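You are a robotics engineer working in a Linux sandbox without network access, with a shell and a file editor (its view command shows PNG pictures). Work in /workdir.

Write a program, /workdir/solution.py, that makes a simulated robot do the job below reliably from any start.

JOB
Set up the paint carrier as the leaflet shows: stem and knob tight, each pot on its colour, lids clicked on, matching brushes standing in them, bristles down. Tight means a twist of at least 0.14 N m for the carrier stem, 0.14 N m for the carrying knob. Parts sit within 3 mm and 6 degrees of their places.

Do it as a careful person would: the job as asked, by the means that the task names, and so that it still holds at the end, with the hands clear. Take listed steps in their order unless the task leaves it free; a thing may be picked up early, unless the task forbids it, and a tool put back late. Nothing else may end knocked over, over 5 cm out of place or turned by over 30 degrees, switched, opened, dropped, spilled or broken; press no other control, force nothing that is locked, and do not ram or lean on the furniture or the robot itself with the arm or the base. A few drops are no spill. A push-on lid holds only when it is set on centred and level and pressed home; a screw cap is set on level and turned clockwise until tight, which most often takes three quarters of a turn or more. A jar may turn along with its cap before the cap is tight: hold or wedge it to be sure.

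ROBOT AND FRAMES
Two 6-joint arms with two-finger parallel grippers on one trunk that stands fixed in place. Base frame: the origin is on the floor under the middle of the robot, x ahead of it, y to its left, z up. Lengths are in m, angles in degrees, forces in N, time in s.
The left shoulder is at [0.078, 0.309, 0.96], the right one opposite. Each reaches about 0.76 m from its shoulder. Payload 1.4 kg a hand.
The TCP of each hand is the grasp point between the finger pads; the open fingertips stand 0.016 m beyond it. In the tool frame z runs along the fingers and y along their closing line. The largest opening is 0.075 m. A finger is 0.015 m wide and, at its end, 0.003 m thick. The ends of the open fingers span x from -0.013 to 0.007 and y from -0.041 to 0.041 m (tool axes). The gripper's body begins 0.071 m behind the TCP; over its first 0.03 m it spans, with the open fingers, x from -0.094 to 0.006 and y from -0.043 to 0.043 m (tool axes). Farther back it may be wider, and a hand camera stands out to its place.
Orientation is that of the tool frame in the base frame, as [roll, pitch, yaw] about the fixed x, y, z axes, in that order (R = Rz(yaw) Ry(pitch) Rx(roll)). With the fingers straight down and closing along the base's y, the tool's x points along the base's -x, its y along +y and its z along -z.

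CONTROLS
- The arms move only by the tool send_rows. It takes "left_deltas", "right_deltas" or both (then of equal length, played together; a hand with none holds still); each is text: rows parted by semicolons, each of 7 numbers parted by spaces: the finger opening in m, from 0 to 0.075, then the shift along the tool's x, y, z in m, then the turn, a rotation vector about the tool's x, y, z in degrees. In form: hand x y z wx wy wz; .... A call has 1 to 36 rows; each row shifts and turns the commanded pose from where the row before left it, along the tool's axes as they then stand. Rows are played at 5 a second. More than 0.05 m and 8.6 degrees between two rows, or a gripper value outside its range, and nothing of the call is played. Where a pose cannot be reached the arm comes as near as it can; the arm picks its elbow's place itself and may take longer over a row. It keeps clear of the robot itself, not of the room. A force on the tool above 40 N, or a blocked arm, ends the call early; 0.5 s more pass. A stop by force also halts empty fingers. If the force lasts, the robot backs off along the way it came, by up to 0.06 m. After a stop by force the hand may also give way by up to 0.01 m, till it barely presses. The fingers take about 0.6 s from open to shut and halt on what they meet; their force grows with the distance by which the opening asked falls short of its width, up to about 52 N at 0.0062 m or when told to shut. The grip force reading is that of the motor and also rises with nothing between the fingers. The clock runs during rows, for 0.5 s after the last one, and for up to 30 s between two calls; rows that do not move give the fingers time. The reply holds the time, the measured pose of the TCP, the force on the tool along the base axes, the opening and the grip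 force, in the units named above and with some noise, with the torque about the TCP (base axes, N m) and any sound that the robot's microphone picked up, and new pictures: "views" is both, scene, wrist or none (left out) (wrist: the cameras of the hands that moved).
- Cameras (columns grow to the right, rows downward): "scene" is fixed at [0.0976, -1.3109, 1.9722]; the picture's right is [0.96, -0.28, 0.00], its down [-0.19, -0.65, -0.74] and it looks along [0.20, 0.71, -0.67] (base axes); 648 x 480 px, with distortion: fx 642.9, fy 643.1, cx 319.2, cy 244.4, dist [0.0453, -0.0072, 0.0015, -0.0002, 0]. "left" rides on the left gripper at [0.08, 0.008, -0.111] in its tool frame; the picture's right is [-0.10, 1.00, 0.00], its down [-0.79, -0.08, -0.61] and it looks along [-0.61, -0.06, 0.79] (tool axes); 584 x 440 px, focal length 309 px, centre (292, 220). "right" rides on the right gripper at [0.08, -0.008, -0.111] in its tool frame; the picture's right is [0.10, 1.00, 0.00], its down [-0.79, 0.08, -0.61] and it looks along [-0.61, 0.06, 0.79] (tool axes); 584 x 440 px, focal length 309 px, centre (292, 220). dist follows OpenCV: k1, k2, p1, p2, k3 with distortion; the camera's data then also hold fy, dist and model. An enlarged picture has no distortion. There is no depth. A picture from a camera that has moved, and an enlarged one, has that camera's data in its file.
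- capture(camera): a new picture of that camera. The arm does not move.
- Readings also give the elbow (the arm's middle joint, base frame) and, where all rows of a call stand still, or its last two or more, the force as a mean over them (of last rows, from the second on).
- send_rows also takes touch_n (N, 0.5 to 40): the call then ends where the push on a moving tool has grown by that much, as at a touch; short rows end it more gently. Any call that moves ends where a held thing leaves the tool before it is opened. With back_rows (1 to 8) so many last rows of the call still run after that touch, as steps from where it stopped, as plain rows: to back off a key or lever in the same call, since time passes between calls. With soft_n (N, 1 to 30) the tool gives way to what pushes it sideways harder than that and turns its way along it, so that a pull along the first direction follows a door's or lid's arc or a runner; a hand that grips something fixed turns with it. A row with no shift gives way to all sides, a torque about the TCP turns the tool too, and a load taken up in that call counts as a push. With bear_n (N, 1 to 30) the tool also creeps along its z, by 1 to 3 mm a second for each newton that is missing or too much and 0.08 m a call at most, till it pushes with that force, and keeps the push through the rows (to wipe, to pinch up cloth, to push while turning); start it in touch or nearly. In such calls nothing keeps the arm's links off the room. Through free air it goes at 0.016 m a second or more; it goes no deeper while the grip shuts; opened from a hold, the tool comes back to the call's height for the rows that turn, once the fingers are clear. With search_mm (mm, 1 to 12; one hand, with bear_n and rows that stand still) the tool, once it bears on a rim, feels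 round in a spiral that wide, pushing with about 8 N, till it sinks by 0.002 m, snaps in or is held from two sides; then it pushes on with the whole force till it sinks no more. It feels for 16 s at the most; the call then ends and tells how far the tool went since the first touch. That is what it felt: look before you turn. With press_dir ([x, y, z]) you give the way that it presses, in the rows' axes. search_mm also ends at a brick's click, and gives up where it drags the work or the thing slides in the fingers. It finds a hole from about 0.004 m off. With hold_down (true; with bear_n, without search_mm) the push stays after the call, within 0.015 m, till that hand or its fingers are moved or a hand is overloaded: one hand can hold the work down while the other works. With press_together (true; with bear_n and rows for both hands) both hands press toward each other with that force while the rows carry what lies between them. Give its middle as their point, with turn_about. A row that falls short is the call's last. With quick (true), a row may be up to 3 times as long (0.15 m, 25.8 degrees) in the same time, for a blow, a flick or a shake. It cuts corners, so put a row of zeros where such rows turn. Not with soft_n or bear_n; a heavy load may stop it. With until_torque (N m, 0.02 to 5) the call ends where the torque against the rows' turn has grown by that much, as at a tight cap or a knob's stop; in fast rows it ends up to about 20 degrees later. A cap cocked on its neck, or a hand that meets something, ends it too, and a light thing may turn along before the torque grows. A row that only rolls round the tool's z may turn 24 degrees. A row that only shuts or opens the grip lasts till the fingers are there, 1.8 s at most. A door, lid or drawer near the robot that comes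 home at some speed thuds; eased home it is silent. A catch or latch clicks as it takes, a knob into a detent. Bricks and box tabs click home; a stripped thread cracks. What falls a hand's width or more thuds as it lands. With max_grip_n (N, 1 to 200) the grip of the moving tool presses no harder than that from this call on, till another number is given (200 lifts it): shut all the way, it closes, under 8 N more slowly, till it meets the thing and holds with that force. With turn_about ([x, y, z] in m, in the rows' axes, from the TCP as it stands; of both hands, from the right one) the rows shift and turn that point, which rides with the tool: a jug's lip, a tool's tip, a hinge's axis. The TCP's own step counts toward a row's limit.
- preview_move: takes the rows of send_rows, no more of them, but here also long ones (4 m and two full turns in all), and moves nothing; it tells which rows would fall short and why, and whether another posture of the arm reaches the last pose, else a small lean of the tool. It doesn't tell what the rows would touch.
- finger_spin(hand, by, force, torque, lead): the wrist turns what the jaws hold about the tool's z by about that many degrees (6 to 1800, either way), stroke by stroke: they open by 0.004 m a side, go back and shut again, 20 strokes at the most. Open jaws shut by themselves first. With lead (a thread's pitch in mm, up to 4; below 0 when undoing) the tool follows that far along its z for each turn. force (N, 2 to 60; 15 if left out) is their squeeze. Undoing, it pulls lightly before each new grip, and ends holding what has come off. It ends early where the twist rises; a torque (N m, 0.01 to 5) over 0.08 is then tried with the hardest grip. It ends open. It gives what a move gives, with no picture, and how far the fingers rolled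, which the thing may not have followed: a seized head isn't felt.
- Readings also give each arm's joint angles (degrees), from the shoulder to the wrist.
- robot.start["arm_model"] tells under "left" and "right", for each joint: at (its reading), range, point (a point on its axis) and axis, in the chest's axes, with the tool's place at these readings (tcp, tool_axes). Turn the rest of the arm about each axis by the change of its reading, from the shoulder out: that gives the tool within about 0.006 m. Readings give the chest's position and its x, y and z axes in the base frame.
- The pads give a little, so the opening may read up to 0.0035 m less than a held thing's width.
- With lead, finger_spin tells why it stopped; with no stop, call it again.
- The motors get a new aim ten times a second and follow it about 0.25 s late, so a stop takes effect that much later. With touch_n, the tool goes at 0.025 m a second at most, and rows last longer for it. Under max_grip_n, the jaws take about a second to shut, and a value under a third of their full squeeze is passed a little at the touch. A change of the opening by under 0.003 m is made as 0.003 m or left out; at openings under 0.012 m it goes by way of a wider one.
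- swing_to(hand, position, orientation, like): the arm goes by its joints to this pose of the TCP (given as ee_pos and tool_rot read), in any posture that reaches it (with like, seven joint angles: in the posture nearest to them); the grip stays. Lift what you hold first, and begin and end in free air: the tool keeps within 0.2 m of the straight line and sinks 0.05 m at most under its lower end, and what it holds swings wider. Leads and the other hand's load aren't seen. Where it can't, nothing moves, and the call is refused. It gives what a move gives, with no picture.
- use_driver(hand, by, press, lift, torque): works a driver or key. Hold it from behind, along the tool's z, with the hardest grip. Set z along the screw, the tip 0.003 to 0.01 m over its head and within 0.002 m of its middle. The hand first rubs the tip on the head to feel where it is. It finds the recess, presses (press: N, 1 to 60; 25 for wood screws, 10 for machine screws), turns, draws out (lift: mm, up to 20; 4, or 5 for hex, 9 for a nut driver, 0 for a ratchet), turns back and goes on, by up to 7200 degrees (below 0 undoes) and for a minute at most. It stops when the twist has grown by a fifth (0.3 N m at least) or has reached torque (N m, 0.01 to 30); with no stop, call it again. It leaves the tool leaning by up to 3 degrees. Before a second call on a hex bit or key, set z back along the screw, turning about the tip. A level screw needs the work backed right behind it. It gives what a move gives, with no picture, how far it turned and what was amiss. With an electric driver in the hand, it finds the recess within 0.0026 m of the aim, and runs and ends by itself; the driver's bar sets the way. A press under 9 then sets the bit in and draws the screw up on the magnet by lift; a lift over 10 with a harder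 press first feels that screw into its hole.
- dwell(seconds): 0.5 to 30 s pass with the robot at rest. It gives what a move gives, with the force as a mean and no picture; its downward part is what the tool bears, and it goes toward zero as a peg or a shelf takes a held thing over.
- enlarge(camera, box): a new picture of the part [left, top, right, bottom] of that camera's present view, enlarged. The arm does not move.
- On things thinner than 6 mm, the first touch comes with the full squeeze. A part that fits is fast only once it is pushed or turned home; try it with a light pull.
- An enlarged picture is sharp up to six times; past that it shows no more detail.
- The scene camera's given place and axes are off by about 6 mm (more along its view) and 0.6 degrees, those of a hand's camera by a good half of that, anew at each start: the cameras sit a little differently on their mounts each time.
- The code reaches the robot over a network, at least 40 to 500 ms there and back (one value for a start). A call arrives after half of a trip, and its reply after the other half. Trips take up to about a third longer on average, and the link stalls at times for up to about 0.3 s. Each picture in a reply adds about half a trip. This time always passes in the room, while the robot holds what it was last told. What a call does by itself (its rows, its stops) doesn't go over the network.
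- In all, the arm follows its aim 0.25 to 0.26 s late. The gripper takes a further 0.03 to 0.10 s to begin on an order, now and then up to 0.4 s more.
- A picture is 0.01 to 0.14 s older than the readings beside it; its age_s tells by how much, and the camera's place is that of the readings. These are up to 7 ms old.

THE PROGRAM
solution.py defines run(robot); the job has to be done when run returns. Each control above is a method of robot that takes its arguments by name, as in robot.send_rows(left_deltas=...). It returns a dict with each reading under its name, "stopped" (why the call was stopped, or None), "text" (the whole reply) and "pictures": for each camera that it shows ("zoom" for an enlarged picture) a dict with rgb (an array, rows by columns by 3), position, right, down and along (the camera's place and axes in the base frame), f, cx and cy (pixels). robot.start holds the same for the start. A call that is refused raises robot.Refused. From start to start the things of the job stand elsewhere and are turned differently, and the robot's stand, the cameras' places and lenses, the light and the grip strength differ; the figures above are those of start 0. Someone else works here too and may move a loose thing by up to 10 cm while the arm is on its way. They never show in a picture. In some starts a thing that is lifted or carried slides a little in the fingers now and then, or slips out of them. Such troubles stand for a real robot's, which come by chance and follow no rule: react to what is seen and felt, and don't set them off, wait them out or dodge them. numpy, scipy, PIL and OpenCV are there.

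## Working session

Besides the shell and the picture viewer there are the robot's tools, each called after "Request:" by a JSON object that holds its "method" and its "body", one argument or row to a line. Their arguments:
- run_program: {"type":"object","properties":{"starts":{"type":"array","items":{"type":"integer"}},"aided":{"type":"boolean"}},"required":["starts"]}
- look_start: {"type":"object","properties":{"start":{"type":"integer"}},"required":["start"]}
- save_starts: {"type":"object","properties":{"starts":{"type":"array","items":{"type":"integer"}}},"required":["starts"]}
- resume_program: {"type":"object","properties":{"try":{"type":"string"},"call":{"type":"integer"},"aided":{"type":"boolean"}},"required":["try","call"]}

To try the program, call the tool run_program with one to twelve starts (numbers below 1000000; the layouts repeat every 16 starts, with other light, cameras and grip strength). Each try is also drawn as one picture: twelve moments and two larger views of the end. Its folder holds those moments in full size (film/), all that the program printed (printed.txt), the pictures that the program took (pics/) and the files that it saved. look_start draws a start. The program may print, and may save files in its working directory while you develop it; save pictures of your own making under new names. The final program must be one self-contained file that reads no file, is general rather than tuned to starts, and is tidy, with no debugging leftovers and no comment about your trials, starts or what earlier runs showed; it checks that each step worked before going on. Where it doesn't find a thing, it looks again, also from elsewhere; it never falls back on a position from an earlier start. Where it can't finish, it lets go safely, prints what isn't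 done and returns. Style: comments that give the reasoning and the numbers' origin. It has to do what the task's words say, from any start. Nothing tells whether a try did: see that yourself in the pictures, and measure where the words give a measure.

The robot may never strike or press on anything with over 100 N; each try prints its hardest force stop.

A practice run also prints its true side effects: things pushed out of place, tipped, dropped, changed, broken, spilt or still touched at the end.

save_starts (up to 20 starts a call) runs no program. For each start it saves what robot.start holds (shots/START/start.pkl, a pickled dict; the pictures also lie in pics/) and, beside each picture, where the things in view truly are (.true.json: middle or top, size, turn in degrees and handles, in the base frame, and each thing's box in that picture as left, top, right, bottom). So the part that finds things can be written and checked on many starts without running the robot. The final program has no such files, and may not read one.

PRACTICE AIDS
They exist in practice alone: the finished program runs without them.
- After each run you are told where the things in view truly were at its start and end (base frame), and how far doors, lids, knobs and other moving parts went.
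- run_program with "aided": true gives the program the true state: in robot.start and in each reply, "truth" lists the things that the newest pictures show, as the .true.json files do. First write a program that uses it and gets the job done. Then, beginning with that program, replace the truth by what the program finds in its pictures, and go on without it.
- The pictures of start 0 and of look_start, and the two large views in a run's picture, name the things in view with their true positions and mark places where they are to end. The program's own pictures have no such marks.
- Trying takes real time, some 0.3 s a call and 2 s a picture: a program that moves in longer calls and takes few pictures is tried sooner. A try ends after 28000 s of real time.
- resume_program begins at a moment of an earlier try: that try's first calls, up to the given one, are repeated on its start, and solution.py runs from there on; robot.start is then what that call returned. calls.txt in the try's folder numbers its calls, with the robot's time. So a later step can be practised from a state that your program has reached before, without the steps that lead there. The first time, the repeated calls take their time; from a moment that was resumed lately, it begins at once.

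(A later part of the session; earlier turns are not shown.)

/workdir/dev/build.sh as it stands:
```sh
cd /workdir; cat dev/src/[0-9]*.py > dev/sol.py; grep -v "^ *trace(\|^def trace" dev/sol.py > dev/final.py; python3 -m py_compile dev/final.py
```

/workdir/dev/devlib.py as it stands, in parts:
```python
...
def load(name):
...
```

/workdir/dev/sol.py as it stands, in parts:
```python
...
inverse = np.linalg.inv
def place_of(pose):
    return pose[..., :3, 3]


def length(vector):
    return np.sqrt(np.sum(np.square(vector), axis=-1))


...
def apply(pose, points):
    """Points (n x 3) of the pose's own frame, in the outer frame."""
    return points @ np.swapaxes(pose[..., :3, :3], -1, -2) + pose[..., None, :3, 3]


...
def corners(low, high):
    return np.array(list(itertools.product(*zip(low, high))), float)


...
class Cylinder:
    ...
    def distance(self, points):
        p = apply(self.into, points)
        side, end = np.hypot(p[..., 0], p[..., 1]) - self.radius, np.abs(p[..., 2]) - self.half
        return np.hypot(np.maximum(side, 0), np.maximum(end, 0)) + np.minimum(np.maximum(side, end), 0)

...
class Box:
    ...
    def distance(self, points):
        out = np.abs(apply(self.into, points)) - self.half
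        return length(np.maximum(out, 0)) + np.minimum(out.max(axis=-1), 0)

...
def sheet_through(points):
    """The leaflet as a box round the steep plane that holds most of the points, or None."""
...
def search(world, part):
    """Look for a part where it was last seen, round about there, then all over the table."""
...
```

```bash
cd /workdir; cat dev/src/85_screw.py dev/src/90_plan.py; cat dev/devlib.py dev/full.py dev/sub.py
```

```text
# ======================================================================================
# Turning about the carrier's axis.  finger_spin needs an upright tool, which seldom reaches
# the base, so the whole arm swings a leaning hand round the axis, stroke by stroke.
# ======================================================================================

# The pads slip on a part at about 0.7 x squeeze x radius.  This much of squeeze x radius lets
# them slip at three times the twist that the job asks for, so a thread cannot be forced.
CLUTCH = 0.6
# The 0.14 N m of the job, and 0.05 for the scatter of the reading from stroke to stroke.
TIGHT = 0.19
MOST_TWIST = 2 * 0.14
PITCH = 1.1 * MM
# Enough to wind up the soft arm; on longer strokes, slipping pads creep off a tight part.
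TRIAL = 40 * DEG


class Swing:
    """The widest clockwise stroke that either arm can make with a hold on the stem or the
    knob: arm, grip, the yaw at which it begins, and its angle."""

    def __init__(self, world, part):
        self.world, self.part, self.turned, best = world, part, None, -np.inf
        handling = HANDLING[part.kind]
        for arm in world.arms:
            for grip, extra, costs in zip(handling.grips, handling.costs, Options(arm, part, self.axis(), at_seat=True).round):
                for first in range(len(costs)):
                    run = costs[first - np.arange(17)]
                    count = np.argmin(np.r_[run < 8, False])
                    if count > 1 and count - run[:count].mean() - extra > best:
                        best = count - run[:count].mean() - extra
                        self.arm, self.grip = arm, grip
                        self.first, self.angle = first * 10 * DEG, (count - 1) * 10 * DEG
        if not np.isfinite(best):
            raise Setback(f"neither arm can turn the {part}")

    def axis(self):
        return shift(place_of(self.world.pose_of(self.part)))

    def tool(self, turned=0.0):
        return self.axis() @ turn("z", self.first - turned) @ self.grip

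    def wind_back(self, angle):
        """Take the open hand to this angle before the stroke's end, and look where the base is now."""
        arm, goal = self.arm, max(self.angle - angle, 0.0)
        if self.turned is None or length(place_of(self.tool(self.turned) - arm.tool())) > 0.01:
            close_in(arm, self.part, lambda: self.tool(goal))
        else:
            arm.follow(np.r_[[arm.aim], arm.joints_at(self.tool(np.linspace(self.turned, goal, 20)))], BRISK)
            if self.world.base not in arm.look() or length(place_of(self.tool(goal)) - place_of(arm.tool())) > 0.015:
                raise Setback("the base is not seen where it was")
            arm.settle(self.tool(goal), 0.0015)
        self.turned = goal

    def stroke(self, pace, **options):
        """Turn the command clockwise to the stroke's end, keeping whatever it leads the tool by."""
        command = self.arm.pose_at(self.arm.aim)
        axis = shift(place_of(command) + place_of(self.axis()) - place_of(self.tool(self.turned)))
        poses = axis @ turn("z", np.linspace(0, self.turned - self.angle, 20)) @ inverse(axis) @ command
        self.turned = self.angle
        self.arm.follow(self.arm.joints_at(poses), pace, **options)

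    def let_go(self):
        self.arm.set_fingers(opening_for(self.part))

    def twist(self, angle):
        """One stroke of screwing.  Gives the twist at its end; infinite if the twist has ended the
        stroke early or has worked the pads off the part."""
        self.wind_back(angle)
        gauge(self.arm, self.part)
        squeeze(self.arm, self.part, CLUTCH / self.part.radius)
        try:
            # A light push starts the thread, follows it down, and keeps the base from turning along.
            self.stroke(BRISK if angle > TRIAL else STEADY, bear_n=5, press_dir=downward(self.arm),
                        until_torque=MOST_TWIST)
            twist = self.arm.torque[2]
        except Stopped as stop:
            if "torque" not in str(stop) and "left the tool" not in str(stop):
                raise
            twist, self.turned = np.inf, difference(self.tool(), self.arm.tool())[2]
        trace("stroke %.0f" % (heading(self.world.base.pose[:3, 0]) / DEG), self.arm.force, twist, (place_of(self.arm.tool()) - place_of(self.tool(self.turned))) / MM, "%.0f" % (self.turned / DEG), self.arm.torque)
        self.let_go()
        if twist > TIGHT:
            self.world.loosen(self.world.base, 0.002, 10 * DEG)
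        return twist


def screw_down(world, part):
    """Turn the stem or the knob till it is down on its seat and a second, short stroke also finds
    it tight.  The twist is always read in the same posture, so the joints' friction is the same
    each time, and a stroke with open fingers shows how much it is."""
    swing = Swing(world, part)
    swing.wind_back(TRIAL)
    swing.stroke(STEADY)
    tight = TIGHT + swing.arm.torque[2]
    trace("swing", swing.arm.side, swing.angle / DEG, 180 - tilt_of(swing.grip) / DEG, tight)
    strokes = int(2 * np.pi * (HANDLING[part.kind].rest / PITCH + 3) / swing.angle)
    if not any(swing.twist(swing.angle) > tight and swing.twist(TRIAL) > tight for _ in range(strokes)):
        raise Setback(f"the {part} does not come tight")
    part.fast, part.pose = True, part.seat()
    swing.arm.look()
    confirm(world, [part], swing.arm)


def turn_carrier(world, angle):
    """Ease the carrier off the table by its knob and turn it, to bring wells within reach.
    It only ever turns clockwise, so any drag on the table tightens the threads."""
    swing = Swing(world, world.knob)
    arm, count = swing.arm, int(np.ceil(angle / swing.angle))
    for _ in range(count):
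        swing.wind_back(angle / count)
        squeeze(arm, world.knob, 40)
        # The carrier's 5 N sag the arm by about 3 mm.
        arm.glide(raised(arm.pose_at(arm.aim), 0.006), SLOW)
        before = arm.tool()
        swing.stroke(STEADY)
        arm.glide(raised(arm.pose_at(arm.aim), -0.007), SLOW)
        swing.let_go()
        world.base.pose = world.base.pose @ turn("z", difference(arm.tool(), before)[2])
        world.loosen(world.base, 0.004, 11 * DEG)
        if world.base not in arm.look():
            raise Setback("the base is not seen as it was turned")


# ======================================================================================
# Deciding what to do next.  Costs are in the units of awkwardness().
# ======================================================================================

# Each extra handling is another chance of a slip, so it has to save this much awkwardness.
TURN_COST, RELAY_COST = 3.0, 5.0
Move = collections.namedtuple("Move", "cost part arm grip well turn relay", defaults=(None, 0.0, None))


def costs_at(world, part, pose, at_seat=False):
    """The cost of holding the part at a pose, by arm and by grip."""
    return np.array([Options(arm, part, pose, at_seat=at_seat).cost + HANDLING[part.kind].costs / 2
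                     for arm in world.arms])


def staleness(world, part):
    """Each try makes that grip and its like dearer, so a failed move is not simply repeated."""
    leans = HANDLING[part.kind].leans
    costs = np.zeros((len(world.arms), len(leans)))
    for arm, grip in part.tried:
        costs[world.arms.index(arm)] += 1 + 2 * np.exp(-np.square((leans - leans[grip]) / (15 * DEG)))
    return costs


def seat_costs(world, part, wells, angle):
    """The cost of setting such a part in, by well, arm and grip, with the carrier turned by angle."""
    before = world.base.pose
    world.base.pose = before @ turn("z", -angle)
    costs = [costs_at(world, part, world.base.pose @ part.seat(well), at_seat=True) for well in wells]
    world.base.pose = before
    return np.array(costs) + (TURN_COST + angle / np.pi if angle else 0.0)


def cheapest(world, part, costs, **details):
    arm, grip = np.unravel_index(costs.argmin(), costs.shape)
    return Move(costs.min(), part, world.arms[arm], grip, **details)


def next_move(world, parts):
    """The next move toward fitting these parts, which are of one kind: straight into a seat if
    that is easy, else after a turn of the carrier, or by way of a free place on the table."""
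    sample = parts[0]
    taken = [part.well for part in world.fitted() if part.kind == sample.kind]
    wells = [None] if sample in (world.stem, world.knob) else [well for well in PAINTS if well not in taken]
    # Far wells come first, while nothing stands in front of them.
    wells.sort(key=lambda well: -(world.base.pose @ sample.seat(well))[0, 3])
    picks = np.array([costs_at(world, part, part.pose) + staleness(world, part) for part in parts])
    mismatch = np.array([[np.inf if part.colour in PAINTS and part.colour != well else 0.0 for part in parts]
                         for well in wells])
    moves, all_seats = [], []
    for angle in np.arange(0, 360 if world.knob.fast else 1, 20) * DEG:
        all_seats.append(seat_costs(world, sample, wells, angle))
        costs = all_seats[-1][:, None] + picks + mismatch[..., None, None]
        # Any lid goes on any pot: share them out so that each arm keeps enough for its own side.
        for well, part in zip(*linear_sum_assignment(np.minimum(costs.min(axis=(2, 3)), 100))):
            moves.append(cheapest(world, parts[part], costs[well, part], well=wells[well], turn=angle))
            if angle == 0 and moves[-1].cost < picks[part].min() + TURN_COST:
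                return moves[-1]
    seats = np.min(all_seats, axis=0)
    if min(move.cost for move in moves) > picks[0].min() + RELAY_COST:
        seats = (seats + mismatch[:, 0, None, None]).min(axis=0)
        for place in free_places(world, sample):
            there = costs_at(world, sample, place)
            moves.append(cheapest(world, sample, picks[0] + there + (there + seats).min() + RELAY_COST, relay=place))
    best = min(moves, key=lambda move: move.cost)
    if not np.isfinite(best.cost):
        for part in parts:
            part.misses += 1
        raise Setback(f"no grip takes the {sample} from where it lies to its place")
    return best


def advance(world):
    """Do the next thing that the leaflet asks for."""
    if not world.surveyed:
        return survey(world)
    if world.base.state == "lost" or world.base.misses:
        search(world, world.base)
    for arm in world.arms:
        if arm.holding is not None:
            return set_in(arm)
    for step in ([world.stem], [world.knob], world.pots, world.lids, world.brushes):
        for part in step:
            if part.state == "fitted" and not part.fast:
                return (press_home if part.kind == "lid" else screw_down)(world, part)
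        waiting = [part for part in step if part.state != "fitted"]
        if waiting:
            break
    else:
        # The lids hide the pots, and vouch for them.
        confirm(world, [part for part in world.fitted() if part.kind != "pot"])
        world.inspected = True
        return
    for part in waiting:
        if part.state == "lost" or part.misses > 1:
            return search(world, part)
    move = next_move(world, waiting)
    trace("MOVE", "%.1f" % move.cost, str(move.part), move.arm.side, move.well, "lean", round(HANDLING[move.part.kind].leans[move.grip] / DEG), "turn", move.turn / DEG, None if move.relay is None else place_of(move.relay))
    if move.turn:
        return turn_carrier(world, move.turn)
    move.part.tried.append((move.arm, move.grip))
    pick_up(move.arm, move.part, HANDLING[move.part.kind].grips[move.grip])
    if move.relay is None:
        move.part.well = move.well
        set_in(move.arm)
    else:
        put_down(move.arm, move.relay)


def free_hand(arm):
    """After a setback: put down what the hand still has, or note its loss, and get clear."""
    part = arm.holding
    if arm.grip == 0:
        arm.play(rest=5)
    if part is not None and arm.opening < min(2 * part.radius, part.height) / 2:
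        arm.world.lose(arm)
    if arm.holding is not None:
        rise(arm, 0.06)
        put_down(arm)
    elif arm.grip == 0:
        arm.set_fingers(arm.opening + 0.014)
    rise(arm, OVER_THE_KIT - arm.tool()[2, 3])


def attempt(action, argument):
    """False if the action ends in a setback."""
    try:
        action(argument)
    except Setback as setback:
        print(f"Setback: {setback}")
        trace("SETBACK", setback)
        return False
    return True


def work(world):
    """A part takes four steps at the most, so the job is given up after twelve without a gain."""
    most_done, idle = 0, 0
    while not world.inspected and idle < 12:
        if not attempt(advance, world):
            for arm in world.arms:
                attempt(free_hand, arm)
        done = sum(part.fast for part in world.parts)
        most_done, idle = max(done, most_done), 0 if done > most_done else idle + 1
    for arm in world.arms:
        attempt(park, arm)
    undone = [str(part) for part in world.parts if part is not world.base and not part.fast]
    print("The carrier is set up." if world.inspected else "Not done: " + (", ".join(undone) or "the last check"))


def run(robot):
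    world = World()
    world.arms = [Arm(robot, side, world) for side in ("right", "left")]
    work(world)
import sys,pickle,time,traceback,os,copy,zlib,glob; sys.path.insert(0,'/workdir/dev')
import sol
from sol import *
np.set_printoptions(linewidth=200,suppress=True,precision=2)
LOG=[None]; ROB=[None]
class Rec:
    def __init__(s,robot):
        s.r=robot; s.start=robot.start; s.log=[('start',{},s.strip(robot.start))]; s.Refused=robot.Refused; s.last=robot.start
        for d in 'pws': os.makedirs(d,exist_ok=True)
    def strip(s,r): return {k:v for k,v in r.items() if k!='pictures'}
    def __getattr__(s,n):
        def f(**k):
            r=getattr(s.r,n)(**k)
            if r.get('pictures'): pickle.dump({c:{**p,'rgb':cv2.imencode('.png',p['rgb'],[cv2.IMWRITE_PNG_COMPRESSION,1])[1]} for c,p in r['pictures'].items()},open('p/%04d.pkl'%len(s.log),'wb'))
            s.log.append((n,k,s.strip(r)))
            if 'left_ee_pos' in r or 'right_ee_pos' in r: s.last={**s.last,**r}
            return r
        return f
    def save(s): pickle.dump(s.log,open('log.pkl','wb'))
def shots(run,n): return {c:{**p,'rgb':cv2.imdecode(p['rgb'],1)} for c,p in pickle.load(open(run+'/p/%04d.pkl'%n,'rb')).items()}
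def note(*a):
    r=ROB[0]
    if r is None: return print(*a)
    if LOG[0] is None: LOG[0]=open('notes.txt','w')
    print('[%d %.0fs]'%(len(r.log)-1,r.last.get('time',0)),*a,file=LOG[0]); LOG[0].flush()
def draw(W,arm,pic):
    im=np.clip(pic.rgb[...,::-1]*255,0,255).astype(np.uint8).copy()
    for p in W.parts:
        if p.state=='loose' or p.state=='fitted' and p.kind=='brush': T=inverse(arm.camera())@W.pose_of(p); o=W.outline(arm,W.members(p))
        elif p is arm.holding: T=p.pose; o=Outline([(p,np.eye(4))],[],True)
        else: continue
        if T[2,3]<-0.1 or length(T[:3,3])>0.7: continue
        for u in pic.project(o.points(pic,T)[0]): cv2.circle(im,(int(u[0]*16),int(u[1]*16)),10,(0,0,255) if p.misses else (255,0,255) if p.state=='held' else (255,255,0),-1,cv2.LINE_AA,4)
    return im
def dump(W,name):
    keep=[(a.robot,getattr(a,'latest',None)) for a in W.arms]; pts=W.ground.points; W.ground.points=None
    for a in W.arms: a.robot=a.latest=None
    open(name,'wb').write(zlib.compress(pickle.dumps(W),1)); W.ground.points=pts
    for a,k in zip(W.arms,keep): a.robot,a.latest=k
def load(name):
    b=open(name,'rb').read(); W=pickle.loads(zlib.decompress(b) if b[0]==0x78 else b); W.ground.points=Ground().points
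    for p in W.parts:
        for k,v in Part(p.kind,p.colour).__dict__.items():
            if not hasattr(p,k) or k in('radius','height'): setattr(p,k,v)
    for k,v in World().__dict__.items():
        if not hasattr(W,k): setattr(W,k,v)
    for a in W.arms: a.__dict__.setdefault('heard',''); a.__dict__.setdefault('casts',[np.array([1.005,1,.95])]*12); a.__dict__.setdefault('load_doubt',.0003)
    return W
_look=Arm.look
def look(self,close_up=None):
    n=len(ROB[0].log); dump(self.world,'w/%04d.pkl'%n)
    t=time.process_time(); seen=_look(self,close_up); W=self.world; lost=[str(p) for p in W.parts if p.state=='lost']
    note('look',n,self.side,'%.2f'%(time.process_time()-t),'seen',len(seen),'base' if W.base in seen else '','LOAD-UNSEEN' if self.holding is not None and self.holding not in seen else '',('lost',lost if len(lost)<3 else len(lost)) if lost else '',[str(p) for p in W.parts if p.misses] or '')
    return seen
Arm.look=look
USUAL=('_ee_pos','_tool_rot','_force','force','_torque','_opening','angles','_elbow','z of','position','axes','time','text','pictures','truth','real','so far')
def extra(r): return {k:v for k,v in r.items() if not k.endswith(USUAL) and v and not k.startswith('stopped ')}
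_send=Arm.send
def send(self,path,options):
    try: return _send(self,path,options)
    finally:
        r=ROB[0].log[-1][2]
        if extra(r): note('   !',extra(r))
Arm.send=send
def wrap_run(main):
    def run(robot):
        rob=ROB[0]=Rec(robot); LOG[0]=None; t=time.time()
        try: main(rob)
        except Exception: note(traceback.format_exc()); print(traceback.format_exc()[-300:])
        finally: note('END real %.0f'%(time.time()-t)); rob.save()
    return run
sol.trace=note
def revive(robot,path):
    W=load('/workdir/runs/'+path)
    for a in W.arms: a.robot=robot
    if 'left_ee_pos' not in robot.start: robot.dwell(seconds=.5)
    for a in W.arms: a.take_readings(robot.last)
    return W
def tr(*names):
    for l in ROB[0].log[::-1][:2]:
        T=[(t['name'][-8:],t['centre'],t['yaw'],t['tilt']) for t in l[2].get('truth',[]) if any(n in t['name'] for n in names) and (t['centre'][2]>.773 or 'base' in t['name'])]
        if T: return T
_adv=sol.advance
def advance(W):
    dump(W,'s/%04d.pkl'%(len(ROB[0].log)-1)); return _adv(W)
sol.advance=advance
import sys; sys.path.insert(0,'/workdir/dev')
from devlib import *
run=wrap_run(sol.run)
def sub(p,*pairs):
    import glob
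    p=glob.glob('/workdir/dev/src/'+p+'*')[0]; s=open(p).read()
    for a,b in zip(pairs[::2],pairs[1::2]):
        assert a in s,(p,a); s=s.replace(a,b)
    open(p,'w').write(s)
```

```bash
cd /workdir; ls runs | tail -14; cat dev/summ.py; cat dev/n.sh; cat dev/leaf.py; cat dev/relook.py; cat dev/calls.py; df -h /workdir | tail -1
```

```text
025_start8
026_start101
027_start1
027_start10
027_start101
027_start11
027_start12
027_start15
027_start16
027_start2
027_start24
027_start3
027_start6
027_start9
# per move: kind, line-ups, pecks, biggest load change, final in, snap force, gauge
import sys,re,glob,numpy as np
def nums(s): return np.array(re.findall(r'-?\d+\.\d*',s),float)
for run in sys.argv[1:]:
  for f in sorted(glob.glob('/workdir/runs/'+run.replace(':','_start')+('' if ':' in run else '_*')+'/notes.txt')):
    out=[];cur=None
    for l in open(f):
        m=re.match(r'\[(\d+) (\d+)s\] (.*)',l)
        if not m: continue
        n,t,l=m.groups()
        if l.startswith('MOVE'):
            cur=dict(n=n,k=re.search('stem|knob|pot|lid|brush',l)[0][0]+re.search(r'lean (-?\d+)',l)[1],u=0,i=0,l=0,p=0,s=''); out.append(cur)
            if 'turn 0.0' not in l: cur['k']='TURN'
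            if 'None' not in l.split('turn')[1]: cur['k']+='RELAY'
        elif cur is None:
            if l.startswith('SETBACK'): out.append(dict(n=n,k='',u=0,i=0,l=0,p=0,s=l[7:]))
        elif l.startswith('line_up'): cur['u']+=1
        elif l.startswith('in '): cur['i']+=1
        elif l.startswith('load') and '[' in l: cur['l']=max(cur['l'],np.linalg.norm(nums(l)[4:7]))
        elif l.startswith('push'): cur['p']=max(cur['p'],nums(l.split('[')[1])[2])
        elif l.startswith('SETBACK') and l[7:] not in cur['s']: cur['s']+=' <'+n+l[7:]+'>'
    print('==',f.split('/')[-2],n,t+'s',' | '.join((c['n']+':' if c['i']>1 or c['l']>3.5 or c['s'] else '')+c['k']+(' u%d'%c['u'] if c['u']>2 else '')+(' peck%d'%c['i'] if c['i']>1 else '')+(' slid%.0f'%c['l'] if c['l']>3.5 else '')+(' %.0fN'%c['p'] if c['p'] else '')+c['s'] for c in out))
# n.sh RUN [pattern-to-drop]
grep -v " look \|! {.stops so far\|load 0...$\|${2:-zzzz}" /workdir/runs/$(echo $1 | sed 's/:/_start/')/notes.txt | tr -s ' ' | sed 's/^\[\([0-9]*\) [0-9]*s\]/\1/; s/\[ /[/g; s/ \]/]/g; s/\(\.[0-9][0-9][0-9]\)[0-9]*/\1/g' | cut -c1-150
import sys; sys.path.insert(0,'/workdir/dev')
from devlib import *
from relook import *
ims=[]
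for arg in sys.argv[1:]:
    run=find(arg); S=sorted(glob.glob(run+'/s/*.pkl')); Wf=load(S[1]); B=[f for f in Wf.fixtures[1:] if f.half.max()>.03][:1]
    for b in B: P=inverse(b.into); print(arg,place_of(P).round(3),(2*b.half).round(3),P[:3,2],'base',place_of(Wf.base.pose)[:2])
    best=[]
    for f in sorted(glob.glob(run+'/w/*.pkl'))[:30]:
        n=int(f[-8:-4]); W,a,pics=setup(run,n)
        if abs(tilt_of(a.tool())/DEG-130)<5 and a.tool()[0,2]>0.3: best.append((a,pics[0]))
    print(len(best),[a.side[0] for a,_ in best])
    for a,pic in best[:1]+best[-1:]:
        im=np.clip(pic.rgb[...,::-1]*255,0,255).astype(np.uint8).copy()
        for b in B:
            c=pic.project(apply(inverse(a.camera())@inverse(b.into),corners(-b.half,b.half))).astype(int)
            for i in range(8):
                for k in (1,2,4): cv2.line(im,tuple(c[i].tolist()),tuple(c[i^k].tolist()),(0,0,255),1)
        cv2.putText(im,arg,(5,18),0,.6,(0,0,255),2); ims.append(im[:330])
while len(ims)%4: ims.append(ims[0]*0)
cv2.imwrite('/workdir/dev/m.png',cv2.resize(np.vstack([np.hstack(ims[i:i+4]) for i in range(0,len(ims),4)]),None,fx=.75,fy=.75,interpolation=cv2.INTER_AREA))
# usage: relook.py RUN n1 n2 ... : repeats the looks at these call numbers and draws them
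import sys; sys.path.insert(0,'/workdir/dev')
from devlib import *
class Fake:
    def __init__(s,p): s.p=p
    def capture(s,camera): return {'pictures':s.p}
def setup(run,n):
    W=load(run+'/w/%04d.pkl'%n); p=shots(run,n); a=[a for a in W.arms if a.side in p][0]
    a.robot=Fake(p); pics=a.pictures()
    if os.path.exists(run+'/p/%04d.pkl'%(n+1)) and 'zoom' in (z:=shots(run,n+1)): pics.append(Picture(z['zoom'],np.median(a.casts,axis=0)*np.percentile(p[a.side]['rgb'][...,1],75),inverse(a.mount()),a.opening))
    a.latest=pics
    return W,a,pics
def find(run): return run if '/' in run else glob.glob('/workdir/runs/%s'%(run.replace(':','_start')+('' if ':' in run else '_*')))[0]
if __name__=='__main__':
    ims=[]
    for arg in sys.argv[1:]:
        if ':' in arg or '/' in arg: run=find(arg); continue
        n=int(arg.rstrip('zblr')); W,a,pics=setup(run,n)
        seen=W.observe(a,pics); print(n,[str(p) for p in seen],'miss',[str(p) for p in W.parts if p.misses])
        if 'r' in arg: W.parts=[]
        for pic in (pics if 'b' in arg else pics[-1:] if 'z' in arg else pics[:1]):
            im=draw(W,a,pic)
            if 'l' in arg: im=np.uint8([(0,0,220),(0,200,230),(0,150,0),(220,0,0),(160,0,120),(0,120,255),(100,150,190),(255,255,255),(230,190,150),(40,40,40)])[pic.label]
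            c=np.zeros((440,584,3),np.uint8); k=min(440/im.shape[0],584/im.shape[1],1); im=cv2.resize(im,None,fx=k,fy=k); c[:im.shape[0],:im.shape[1]]=im; cv2.putText(c,arg,(5,18),0,.6,(0,0,255),2); ims.append(c)
    while len(ims)%3 and len(ims)>3: ims.append(ims[0]*0)
    cv2.imwrite('/workdir/dev/m.png',np.vstack([np.hstack(ims[i:i+3]) for i in range(0,len(ims),3)]))
import sys; sys.path.insert(0,'/workdir/dev')
from devlib import *
from relook import find
L=pickle.load(open(find(sys.argv[1])+'/log.pkl','rb')); names=sys.argv[4:]
for n in range(int(sys.argv[2]),int(sys.argv[3])+1):
    k,a,r=L[n]
    if k=='send_rows':
        s='left' if 'left_deltas' in a else 'right'
        print(n,s[0],a[s+'_deltas'].count(';')+1,'rows',r[s+'_ee_pos'],'q',[round(x) for i,x in enumerate(r[s+'_joint angles']) if i!=2],'F',r[s+'_contact_force'],'o',r[s+'_opening'],str(extra(r) or '')[:110])
    elif k=='capture': print(n,'pic',[(t['name'][:9],t['centre'],t['yaw'],t['tilt']) for t in r.get('truth',[]) if any(x in t['name'] for x in names)])
/dev/vda        252G   11G   71G  13% /
```

```bash
cd /workdir; for s in 101 6 11; do echo == $s; sh dev/n.sh 027:$s "SETBACK\|MOVE\|END" | cut -c1-170 | tail -22; done
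```

```text
== 101
== 6
390 line_up [-0.78 0.86 21.84] 0.1
398 line_up [0.39 -0.01 22.37] 0.2
399 lower [-0.53 -0.22 19.42] [0. -0.07 0.8] 0.68
400 lower [-0.96 -0.21 16.58] [-0.43 -0.22 1.02] 0.68
401 lower [0.65 0.23 14.19] [-0.64 0.01 1.37] 0.68
402 lower [0.47 0.01 11.91] [-0.18 0.6 1.32] 0.68
403 lower [0.78 0.36 8.45] [0.47 -0.07 0.34] 0.68
404 lower [0.43 0.36 0.65] [0.05 -0.05 0.96] 0.68
405 lower [0.66 0.58 0.2] [0.46 0.07 1.77] 0.68
407 in [0.5 -0.3 -0.09]
409 gauge green pot [-0.51 0.07 -0.05] 0.4 0.92
434 held [-0.03 -0.06 0.2 -0.22 0.37 0.12] 0.046
441 line_up [0.26 -0.11 21.14] 0.0
442 lower [-1. 1.32 16.95] [1.58 -3.77 -0.44] -0.4
443 lower [1. -2.8 18.74] [-1.28 1.9 0.14] -0.4
444 lower [0.18 1.47 14.03] [2.09 -5.18 0.24] -0.4
445 lower [0.62 0.08 14.24] [-0.15 0.11 0.58] -0.4
446 lower [0.44 0.3 11.78] [0.04 -0.04 0.71] -0.4
447 lower [0.57 0.69 8.07] [0.59 -2.06 0.4] -0.4
448 lower [0.35 -0.21 0.17] [-0.48 -0.11 1.5] -0.4
450 in [0.46 -0.55 0.28]
452 gauge blue pot [0.03 -0.06 0.09] 0.2 0.85
== 11
228 gauge knob [0.1 -0.46 7.68] 0.4 0.84
230 stroke 163 [-3.9 -3.3 5.8] 0.03 [1.44 -1.48 -4.38] 130 [0.01 0.09 0.03]
235 gauge knob [1.87 -0.58 7.59] 1.0 0.87
237 stroke 163 [-4.3 -2.6 5.7] 0.08 [1.24 -0.71 -3.51] 130 [0.15 -0.06 0.08]
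242 gauge knob [2.15 -0.29 6.64] 0.7 0.87
244 stroke 163 [-3.1 -4. 4.5] 0.03 [0.26 -1.01 -2.86] 130 [0.12 0.05 0.03]
249 gauge knob [1.3 -1.17 9.9] 1.0 0.88
251 stroke 163 [-4.1 -4.3 4.8] 0.01 [0.84 -0.75 -3.69] 130 [0.11 0.02 0.01]
256 gauge knob [3.44 -0.13 7.85] 0.8 0.87
258 stroke 163 [-3.3 -3.6 4.8] 0.06 [0.58 -1.5 -2.81] 130 [0.07 0.06 0.06]
264 gauge knob [2.83 -1.09 8.12] 1.1 0.88
266 stroke 164 [-4.9 -4.8 4.5] 0.04 [0.9 -0.96 -2.63] 130 [0.18 -0.13 0.04]
271 gauge knob [3.89 0.22 6.38] 0.9 0.90
273 stroke 164 [-5.8 -4.4 4.] 0.06 [-0.18 -0.96 -0.13] 130 [0.21 -0.15 0.06]
278 gauge knob [2.9 -0.96 7.63] 1.1 0.90
280 stroke 164 [-4.6 -4. 5.5] 0.04 [-0.15 0.02 -2.2] 130 [0.07 0.01 0.04]
284 gauge knob [3.23 0.03 4.68] 1.2 0.85
286 stroke 164 [-5.6 -3.7 4.2] 0.07 [-0.2 -0.86 -3.83] 130 [0.21 -0.2 0.07]
290 gauge knob [4.54 -0.67 3.73] 1.4 0.85
292 stroke 164 [-4.2 -4.3 3.9] 0.02 [0.6 -0.54 -3.82] 130 [0.08 -0.06 0.02]
297 gauge knob [5.19 -0.17 6.06] 1.2 0.82
299 stroke 164 [-5.3 -4.4 5.2] 0.04 [-1.29 0.36 -5.45] 130 [0.41 -0.23 0.04]
```

```bash
cd /workdir; for s in 101 6 11; do echo == $s; grep "SETBACK\|MOVE\|END" runs/027_start$s/notes.txt | cut -c1-170 | tail -16; done; python3 dev/summ.py 027 | cut -c1-420
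```

```text
== 101
[142 320s] SETBACK the purple pot is nowhere to be seen
[284 648s] SETBACK the purple pot is nowhere to be seen
[426 974s] SETBACK the purple pot is nowhere to be seen
[568 1300s] SETBACK the purple pot is nowhere to be seen
[710 1626s] SETBACK the purple pot is nowhere to be seen
[852 1953s] SETBACK the purple pot is nowhere to be seen
[994 2280s] SETBACK the purple pot is nowhere to be seen
[1136 2609s] SETBACK the purple pot is nowhere to be seen
[1278 2937s] SETBACK the purple pot is nowhere to be seen
[1420 3265s] SETBACK the purple pot is nowhere to be seen
[1562 3595s] SETBACK the purple pot is nowhere to be seen
[1704 3922s] SETBACK the purple pot is nowhere to be seen
[1705 3929s] END real 2469
== 6
[67 118s] MOVE 0.1 stem left None lean 20 turn 0.0 None
[165 316s] MOVE 0.0 knob right None lean 10 turn 0.0 None
[300 621s] MOVE 2.4 red pot left 0 lean 25 turn 0.0 None
[333 666s] MOVE 2.3 yellow pot left 1 lean 0 turn 0.0 None
[363 708s] MOVE 4.1 green pot right 2 lean 35 turn 0.0 None
[409 780s] MOVE 6.2 blue pot left 3 lean 0 turn 140.0 None
[422 808s] MOVE 2.4 blue pot left 3 lean 0 turn 0.0 None
[452 853s] SETBACK no grip takes the purple pot from where it lies to its place
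[453 858s] SETBACK no grip takes the purple pot from where it lies to its place
[455 865s] SETBACK no grip takes the purple pot from where it lies to its place
[455 865s] SETBACK no grip takes the purple pot from where it lies to its place
[457 869s] SETBACK no grip takes the purple pot from where it lies to its place
[457 869s] SETBACK no grip takes the purple pot from where it lies to its place
[459 873s] SETBACK no grip takes the purple pot from where it lies to its place
[459 873s] SETBACK no grip takes the purple pot from where it lies to its place
[462 882s] END real 883
== 11
[69 117s] MOVE 0.1 stem left None lean 20 turn 0.0 None
[174 338s] MOVE 0.4 knob right None lean 20 turn 0.0 None
[303 621s] SETBACK the base is not seen where it was
[307 629s] SETBACK the base is not seen where it was
[311 636s] SETBACK the base is not seen where it was
[315 642s] SETBACK the base is not seen where it was
[319 649s] SETBACK the base is not seen where it was
[323 656s] SETBACK the base is not seen where it was
[327 662s] SETBACK the base is not seen where it was
[331 669s] SETBACK the base is not seen where it was
[335 675s] SETBACK the base is not seen where it was
[339 682s] SETBACK the base is not seen where it was
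[343 688s] SETBACK the base is not seen where it was
[344 695s] END real 652
== 027_start1 854 1414s s20 | k10 | p25 | p0 | p45 | TURN | p0 u3 | p45 | l10 17N | l10 13N | l10 14N | l20 16N | l10 14N | b-62 | b-62 | b-62 | b-54 | TURN | b-62
== 027_start10 1194 1808s s30 | k10 | p25 | p25 u3 | p45 u3 | TURN | p0 | TURN | 493:p25 slid4 | l10 u4 16N | l10 u5 11N | l10 15N | l10 12N | TURN | l20 7N | 796:b-46 u7 slid20 <811 stopped in row 15 (right hand): the force on the tool passed its limit at 40 N (the readings are from after the stop); the commanded pose is now the measured one> <813 stopped in row 3 (right hand): the force on the tool passed its limit
== 027_start101 1705 3929s 142: the purple pot is nowhere to be seen | 284: the purple pot is nowhere to be seen | 426: the purple pot is nowhere to be seen | 568: the purple pot is nowhere to be seen | 710: the purple pot is nowhere to be seen | 852: the purple pot is nowhere to be seen | 994: the purple pot is nowhere to be seen | 1136: the purple pot is nowhere to be seen | 1278: the purple pot is nowhere to be se
== 027_start11 344 695s s20 | 174:k20 <303 the base is not seen where it was>
== 027_start12 930 1504s s40 | 179:k20 <278 the base is not seen where it was> | p25 | p45 | p45 | TURN | p25 | p35 | l20 15N | l10 16N | l10 16N | l-12 12N | TURN | l20 u3 14N | b-62 | b-62 | b-62 u4 | b-62 | TURN | b-62
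== 027_start15 873 1627s s30 | k10 | p15 | p25 | p25 | p45 | p45RELAY | p15 | l10 14N | l10 11N | 589:l10 slid4 15N | l20 12N | l20 12N | 693:b-62 slid9 | b-62 | b-62 | b-62 | TURN | b-62
== 027_start16 862 1766s s20 | k10 | p25 | p0 | p45 u3 | TURN | p25 | p0 | l0 u3 13N | l10 13N | l10 11N | l10 14N | TURN | l20 13N | b-62 | b-62 | b-62 | b-62 | 795:TURN <808 the base is not seen as it was turned> | b-62
== 027_start2 863 1463s s30 | k10 | p25 | p35 | p35 | p45 | p35RELAY | p15 | l10 12N | l10 11N | l10 15N | l20 14N | l40 12N | b-62 | b-62 | b-62 u3 | b-62 | TURN | b-62
== 027_start24 860 1676s s10 | k0 | p0 | p15 | p0 u3 | TURN | p0 | TURN | p15 | l0 16N | l-12 11N | l-12 13N | l-25 14N | TURN | l-25 15N | b-62 | b-62 | TURN | b-62 | TURN | b-62 | TURN | b-62
== 027_start3 1065 1682s 69:s20 slid17 | k20 u3 | p25 | p25 | p0 u3 | TURN | p0 u3 | p45 | 546:l10 u7 peck3 14N | l20 13N | l10 14N | l10 18N | TURN | l10 u3 12N | b-62 | b-62 | b-62 u3 | TURN | b-62 | TURN | b-62
== 027_start6 462 882s s20 | k10 | p25 | p0 | p35 | TURN | 422:p0 <452 no grip takes the purple pot from where it lies to its place>
== 027_start9 946 1615s s10 u3 | k20 | 331:p15 slid7 | p25 | p0 | p15 u3 | TURN | p45 | l10 17N | l20 13N | l10 12N | l10 17N | TURN | l10 16N | b-62 | b-62 | b-62 | 844:b-46 u3 slid9 | TURN | b-62
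```

```bash
cd /workdir; sh dev/build.sh; ls -la /tmp/leaf.pkl /tmp/*.py | tail; python3 - <<'E'
import sys; sys.path.insert(0,'/workdir/dev')
from devlib import *
D=pickle.load(open('/tmp/leaf.pkl','rb'))
print(type(D), list(D)[:30] if isinstance(D,dict) else len(D))
v=list(D.values())[0]; print(type(v), [np.shape(x) for x in v] if isinstance(v,(list,tuple)) else np.shape(v))
E
```

```text
-rw-r--r-- 1 agent agent      657 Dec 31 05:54 /tmp/a.py
-rw-r--r-- 1 agent agent      611 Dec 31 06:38 /tmp/b.py
-rw-r--r-- 1 agent agent      811 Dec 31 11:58 /tmp/c.py
-rw-r--r-- 1 agent agent     1886 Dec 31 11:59 /tmp/e.py
-rw-r--r-- 1 agent agent 40431205 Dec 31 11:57 /tmp/leaf.pkl
-rw-r--r-- 1 agent agent     3478 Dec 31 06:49 /tmp/pf.py
-rw-r--r-- 1 agent agent      558 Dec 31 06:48 /tmp/v.py
<class 'dict'> ['25_start0', '5_start13', '5_start14', '25_start4', '25_start7', '27_start1', '7_start10', '_start101', '7_start11', '7_start12', '7_start15', '7_start16', '27_start2', '27_start3', '27_start6', '27_start9']
<class 'tuple'> [(2235, 3), (2235, 3), (4, 4), (360, 560, 3)]
```

```bash
cd /workdir; cat /tmp/c.py /tmp/e.py; sed -n '/^class Box/,/^class Balls/p' dev/src/10_geometry.py
```

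```text
import sys; sys.path.insert(0,'/workdir/dev')
from devlib import *
from relook import *
for r,n in (('027:11',303),('027:12',278),('027:16',808),('027:10',1107)):
    W,a,pics=setup(find(r),n); W.begin_picture(a); part=W.base; guess=inverse(a.camera())@part.pose; o=W.outline(a,W.members(part))
    link=W.sensitivity(a,part); spread=2*link@W.spread@link.T+level_spread(1.5*MM,1.5*MM,1.5*DEG,1.5*DEG)
    ag,sl=o.slide(pics[0],guess,spread); m=o.fit(pics,guess,spread); m2=o.refine(pics,guess,guess,spread,(6,4,2.5,2)); U=np.repeat([DEG,MM],3)
    print(r,n,'knob',(W.knob.pose-W.knob.seat())[2,3],'slide',ag,difference(sl,guess)/U,m.support,difference(m.pose,guess)/U,m2.support)
    print([ (y,round(o.fit(pics,guess@turn('z',y*DEG),spread).support,2)) for y in (-10,-5,5,10,15)], o.points(pics[0],guess)[3])
import sys; sys.path.insert(0,'/workdir/dev')
from sub import sub
sub('30','''        """What moves as one with this part.  The brushes stand loosely, so they do not."""
        riders = [rider for rider in self.fitted() if part is self.base and rider.kind != "brush"]
''','''        """What is rigidly joined to this part.  The brushes stand loosely, so they never are."""
        riders = [rider for rider in self.fitted() if part is self.base and rider.fast and rider.kind != "brush"]
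''',
'''        if part is self.base and part.pose is not None:
            yield from part.pose @ turn("z", np.arange(-60, 20, 4) * DEG)
''','',
'''        match = outline.fit(pictures, guess, spread)
        if match and match.support > 0.55:''','''        # Only the base shows its yaw, and a fit catches a yaw that is off by a few degrees at most.
        steps = int(2 * np.sqrt(np.diag(self.spread)[self.slot[part]][2]) / (5 * DEG)) * (part is self.base)
        match = best_of(outline.fit(pictures, guess @ turn("z", 5 * DEG * step), spread)
                        for step in range(-steps, steps + 1))
        if match and match.support > 0.55:''',
'''        matches = [match for match in matches if match and self.convincing(outline, picture, part, match)
                   and self.vacant(part, camera @ match.pose)]
        if not matches:
            return False
        match = max(matches, key=lambda match: match.support)
''','''        match = best_of(match for match in matches if match and self.convincing(outline, picture, part, match)
                        and self.vacant(part, camera @ match.pose))
        if match is None:
            return False
''')
sub('20','''def pixel_motion(''','''def best_of(matches):
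    return max(filter(None, matches), key=lambda match: match.support, default=None)


def pixel_motion(''')
sub('85','0.004, 4 * DEG)','0.004, 11 * DEG)')
```

```bash
cd /workdir; grep -n -A16 "^class Box" dev/sol.py; python3 - <<'E'
import sys; sys.path.insert(0,'/workdir/dev')
from devlib import *
D=pickle.load(open('/tmp/leaf.pkl','rb'))
for k,(P,Q,T,im) in D.items():
    b=sheet_through(P); M=inverse(b.into)
    c=apply(M,corners(-b.half,b.half))
    d=b.distance(P)
    print(k,len(P),'mid',place_of(M).round(3),'n',M[:3,2],'up',M[:3,1],'zrange %.3f %.3f'%(c[:,2].min(),c[:,2].max()),'xmin %.3f'%c[:,0].min(),'within 8mm %.2f'%(np.abs(d)<.008).mean())
E
```

```text
360:class Box:
361-    def __init__(self, pose, size):
362-        self.into, self.half = inverse(pose), np.asarray(size) / 2
363-
364-    def distance(self, points):
365-        out = np.abs(apply(self.into, points)) - self.half
366-        return length(np.maximum(out, 0)) + np.minimum(out.max(axis=-1), 0)
367-
368-    def hides(self, eye, points):
369-        start = apply(self.into, eye[None])[0]
370-        way = apply(self.into, points) - start + 1e-9
371-        ends = np.array([(-self.half - start) / way, (self.half - start) / way])
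372-        return np.maximum(ends.min(axis=0).max(axis=1), 0) < np.minimum(ends.max(axis=0).min(axis=1), 1)
373-
374-
375-class Balls:
376-    def __init__(self, centres, radii):
25_start0 2235 mid [ 0.82 -0.08  0.12] n [ 0.86  0.14 -0.49] up [0.49 0.08 0.87] zrange -0.040 0.270 xmin 0.677 within 8mm 0.94
5_start13 2295 mid [0.75 0.01 0.11] n [ 0.85  0.04 -0.52] up [0.52 0.03 0.86] zrange -0.041 0.265 xmin 0.622 within 8mm 0.84
5_start14 2021 mid [ 0.75 -0.2   0.11] n [ 0.85 -0.16 -0.5 ] up [ 0.5  -0.09  0.86] zrange -0.040 0.268 xmin 0.599 within 8mm 0.93
25_start4 2166 mid [ 0.7  -0.11  0.12] n [ 0.86 -0.16 -0.49] up [ 0.49 -0.09  0.87] zrange -0.040 0.270 xmin 0.552 within 8mm 0.90
25_start7 2575 mid [ 0.84 -0.12  0.11] n [ 0.85  0.09 -0.52] up [0.52 0.06 0.86] zrange -0.041 0.265 xmin 0.704 within 8mm 0.88
27_start1 1205 mid [ 0.8  -0.17  0.12] n [ 0.81  0.3  -0.5 ] up [0.46 0.17 0.87] zrange -0.040 0.269 xmin 0.623 within 8mm 0.83
7_start10 2541 mid [ 0.84 -0.08  0.11] n [ 0.86  0.   -0.51] up [0.51 0.   0.86] zrange -0.041 0.266 xmin 0.725 within 8mm 0.91
_start101 2172 mid [0.8  0.   0.11] n [ 0.86  0.06 -0.51] up [0.51 0.04 0.86] zrange -0.041 0.267 xmin 0.674 within 8mm 0.93
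7_start11 2639 mid [0.84 0.01 0.12] n [ 0.84 -0.21 -0.5 ] up [ 0.48 -0.12  0.87] zrange -0.040 0.269 xmin 0.685 within 8mm 0.91
7_start12 3002 mid [ 0.86 -0.08  0.12] n [ 0.87  0.06 -0.5 ] up [0.49 0.03 0.87] zrange -0.040 0.269 xmin 0.733 within 8mm 0.85
7_start15 1824 mid [ 0.8  -0.11  0.12] n [ 0.87 -0.   -0.49] up [ 0.49 -0.    0.87] zrange -0.040 0.270 xmin 0.687 within 8mm 0.90
7_start16 2807 mid [ 0.82 -0.08  0.11] n [ 0.85  0.14 -0.5 ] up [0.49 0.08 0.87] zrange -0.040 0.269 xmin 0.678 within 8mm 0.93
27_start2 1984 mid [ 0.79 -0.1   0.11] n [ 0.86 -0.   -0.51] up [ 0.51 -0.    0.86] zrange -0.041 0.266 xmin 0.671 within 8mm 0.90
27_start3 3050 mid [0.84 0.04 0.11] n [ 0.86 -0.03 -0.51] up [ 0.51 -0.02  0.86] zrange -0.040 0.267 xmin 0.715 within 8mm 0.91
27_start6 2030 mid [ 0.76 -0.11  0.11] n [ 0.86 -0.05 -0.51] up [ 0.51 -0.03  0.86] zrange -0.041 0.267 xmin 0.633 within 8mm 0.88
27_start9 1266 mid [ 0.86 -0.05  0.11] n [ 0.87 -0.04 -0.5 ] up [ 0.5  -0.02  0.87] zrange -0.040 0.269 xmin 0.743 within 8mm 0.78
```

```bash
cd /workdir; cat > dev/ld.py <<'E'
# error of the believed held pose against truth, relative to the base's error in the same picture
import sys; sys.path.insert(0,'/workdir/dev')
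from devlib import *
from relook import find
import re
def nums(s): return np.array(re.findall(r'-?\d+\.\d*',s),float)
for f in sorted(glob.glob('/workdir/runs/02[57]_*/notes.txt')):
    k=None; out=[]
    for l in open(f):
        if 'MOVE' in l: k=re.search('stem|knob|pot|lid|brush',l)[0]+re.search(r'lean (-?\d+)',l)[1]; first=True
        if '] load' in l and k:
            v=nums(l.split('load')[1])
            if len(v)>1 and (np.linalg.norm(v[4:7])>3 or np.linalg.norm(v[1:4])>3): out.append('%s %s%s s%.2f %.0f° %.0fmm'%(l.split()[0][1:],k,'*' if first else '',v[0],np.linalg.norm(v[1:4]),np.linalg.norm(v[4:7])))
            first=False
    print(f.split('/')[-2][4:],' | '.join(out)[:600])
E
python3 dev/ld.py; python3 - <<'E'
import sys; sys.path.insert(0,'/workdir/dev')
from devlib import *
c=collections.Counter()
for r in sorted(glob.glob('/workdir/runs/02[57]_*')):
    W=load(sorted(glob.glob(r+'/s/*.pkl'))[-1])
    for b in W.brushes:
        for a,g in b.tried: c[int(g)]+=1
print(c)
E
```

```text
start0 79 stem20* s0.87 0° 14mm | 184 knob10* s0.90 4° 2mm | 187 knob10 s0.91 2° 13mm | 338 pot25* s0.93 1° 4mm | 863 brush-62 s0.88 5° 9mm
start13 423 pot0 s0.88 0° 5mm
start14 
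start4 753 lid10* s0.91 1° 4mm
start7 
start8 
start1 
start10 508 pot25* s0.96 1° 4mm | 807 brush-46* s0.70 0° 3mm | 810 brush-46 s0.81 9° 20mm | 841 brush-46 s0.85 9° 20mm | 927 brush-46* s0.79 9° 18mm | 1010 brush-46* s0.71 9° 23mm | 1015 brush-46 s0.83 9° 20mm | 1153 brush-75* s0.82 6° 18mm
start101 
start11 
start12 
start15 301 pot15* s0.92 1° 3mm | 601 lid10* s0.95 1° 4mm | 724 brush-62 s0.84 4° 9mm
start16 533 lid10* s0.98 1° 3mm
start2 167 knob10 s0.91 5° 3mm
start24 
start3 82 stem20* s0.79 0° 17mm
start6 
start9 196 knob20 s0.88 2° 3mm | 346 pot15 s0.95 1° 7mm | 862 brush-46 s0.81 2° 9mm
Counter({4: 64, 1: 8, 2: 3, 6: 2, 0: 1, 3: 1, 7: 1})
```

```bash
cd /workdir; python3 dev/calls.py 027:10 805 816 zzz | grep -v pic | cut -c1-170; python3 - <<'E'
import sys; sys.path.insert(0,'/workdir/dev')
from devlib import *
rows=[]
for r in sorted(glob.glob('/workdir/runs/02[57]_*')):
    L=pickle.load(open(r+'/log.pkl','rb'))
    for k,a,x in L:
        if k=='send_rows' and 'bear_n' not in a:
            s='left' if 'left_deltas' in a else 'right'
            if a[s+'_deltas'].count(';')>5: rows.append((x[s+'_joint angles'][3],length(np.array(x[s+'_contact_force']))))
rows=np.array(rows)
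for lo,hi in ((0,25),(25,28),(28,31),(31,35),(35,40),(40,50),(50,70),(70,180)):
    m=(rows[:,0]>=lo)&(rows[:,0]<hi)
    if m.any(): print(lo,hi,m.sum(),np.percentile(rows[m,1],[50,90,100]))
E
```

```text
805 r 4 rows [0.4775, -0.4579, 0.7918] q [-23, 30, 128, -24, 80, -11] F [-0.8, 0.0, -2.2] o 0.0091 
808 r 23 rows [0.5405, -0.035, 0.9627] q [13, 55, 46, 68, 46, 101] F [6.4, -0.4, 0.0] o 0.0091 
811 r 36 rows [0.5293, -0.0116, 0.9804] q [21, 60, 23, 74, 64, 54] F [1.0, 0.8, 0.4] o 0.0091 {'stopped': 'stopped in row 15 (right hand): the force on the tool passed it
812 r 5 rows [0.5268, -0.0124, 0.9794] q [21, 60, 23, 75, 64, 54] F [1.2, -0.2, 0.3] o 0.0091 
813 r 9 rows [0.5272, -0.0123, 0.9697] q [21, 61, 23, 75, 64, 54] F [3.6, 0.9, 1.3] o 0.0091 {'stopped': 'stopped in row 3 (right hand): the force on the tool passed its 
814 r 33 rows [0.5305, -0.0149, 0.9711] q [45, 54, 42, 71, 126, -102] F [2.6, 5.4, 0.0] o 0.0091 
0 25 4 [3.87 3.97 3.99]
25 28 16 [4.23 5.64 6.79]
28 31 34 [4.69 5.48 6.2 ]
31 35 101 [4.54 5.89 6.57]
35 40 107 [4.69 6.16 6.97]
40 50 375 [4.62 6.04 9.33]
50 70 689 [ 3.3   5.23 13.1 ]
70 180 4916 [1.94 3.33 9.03]
```

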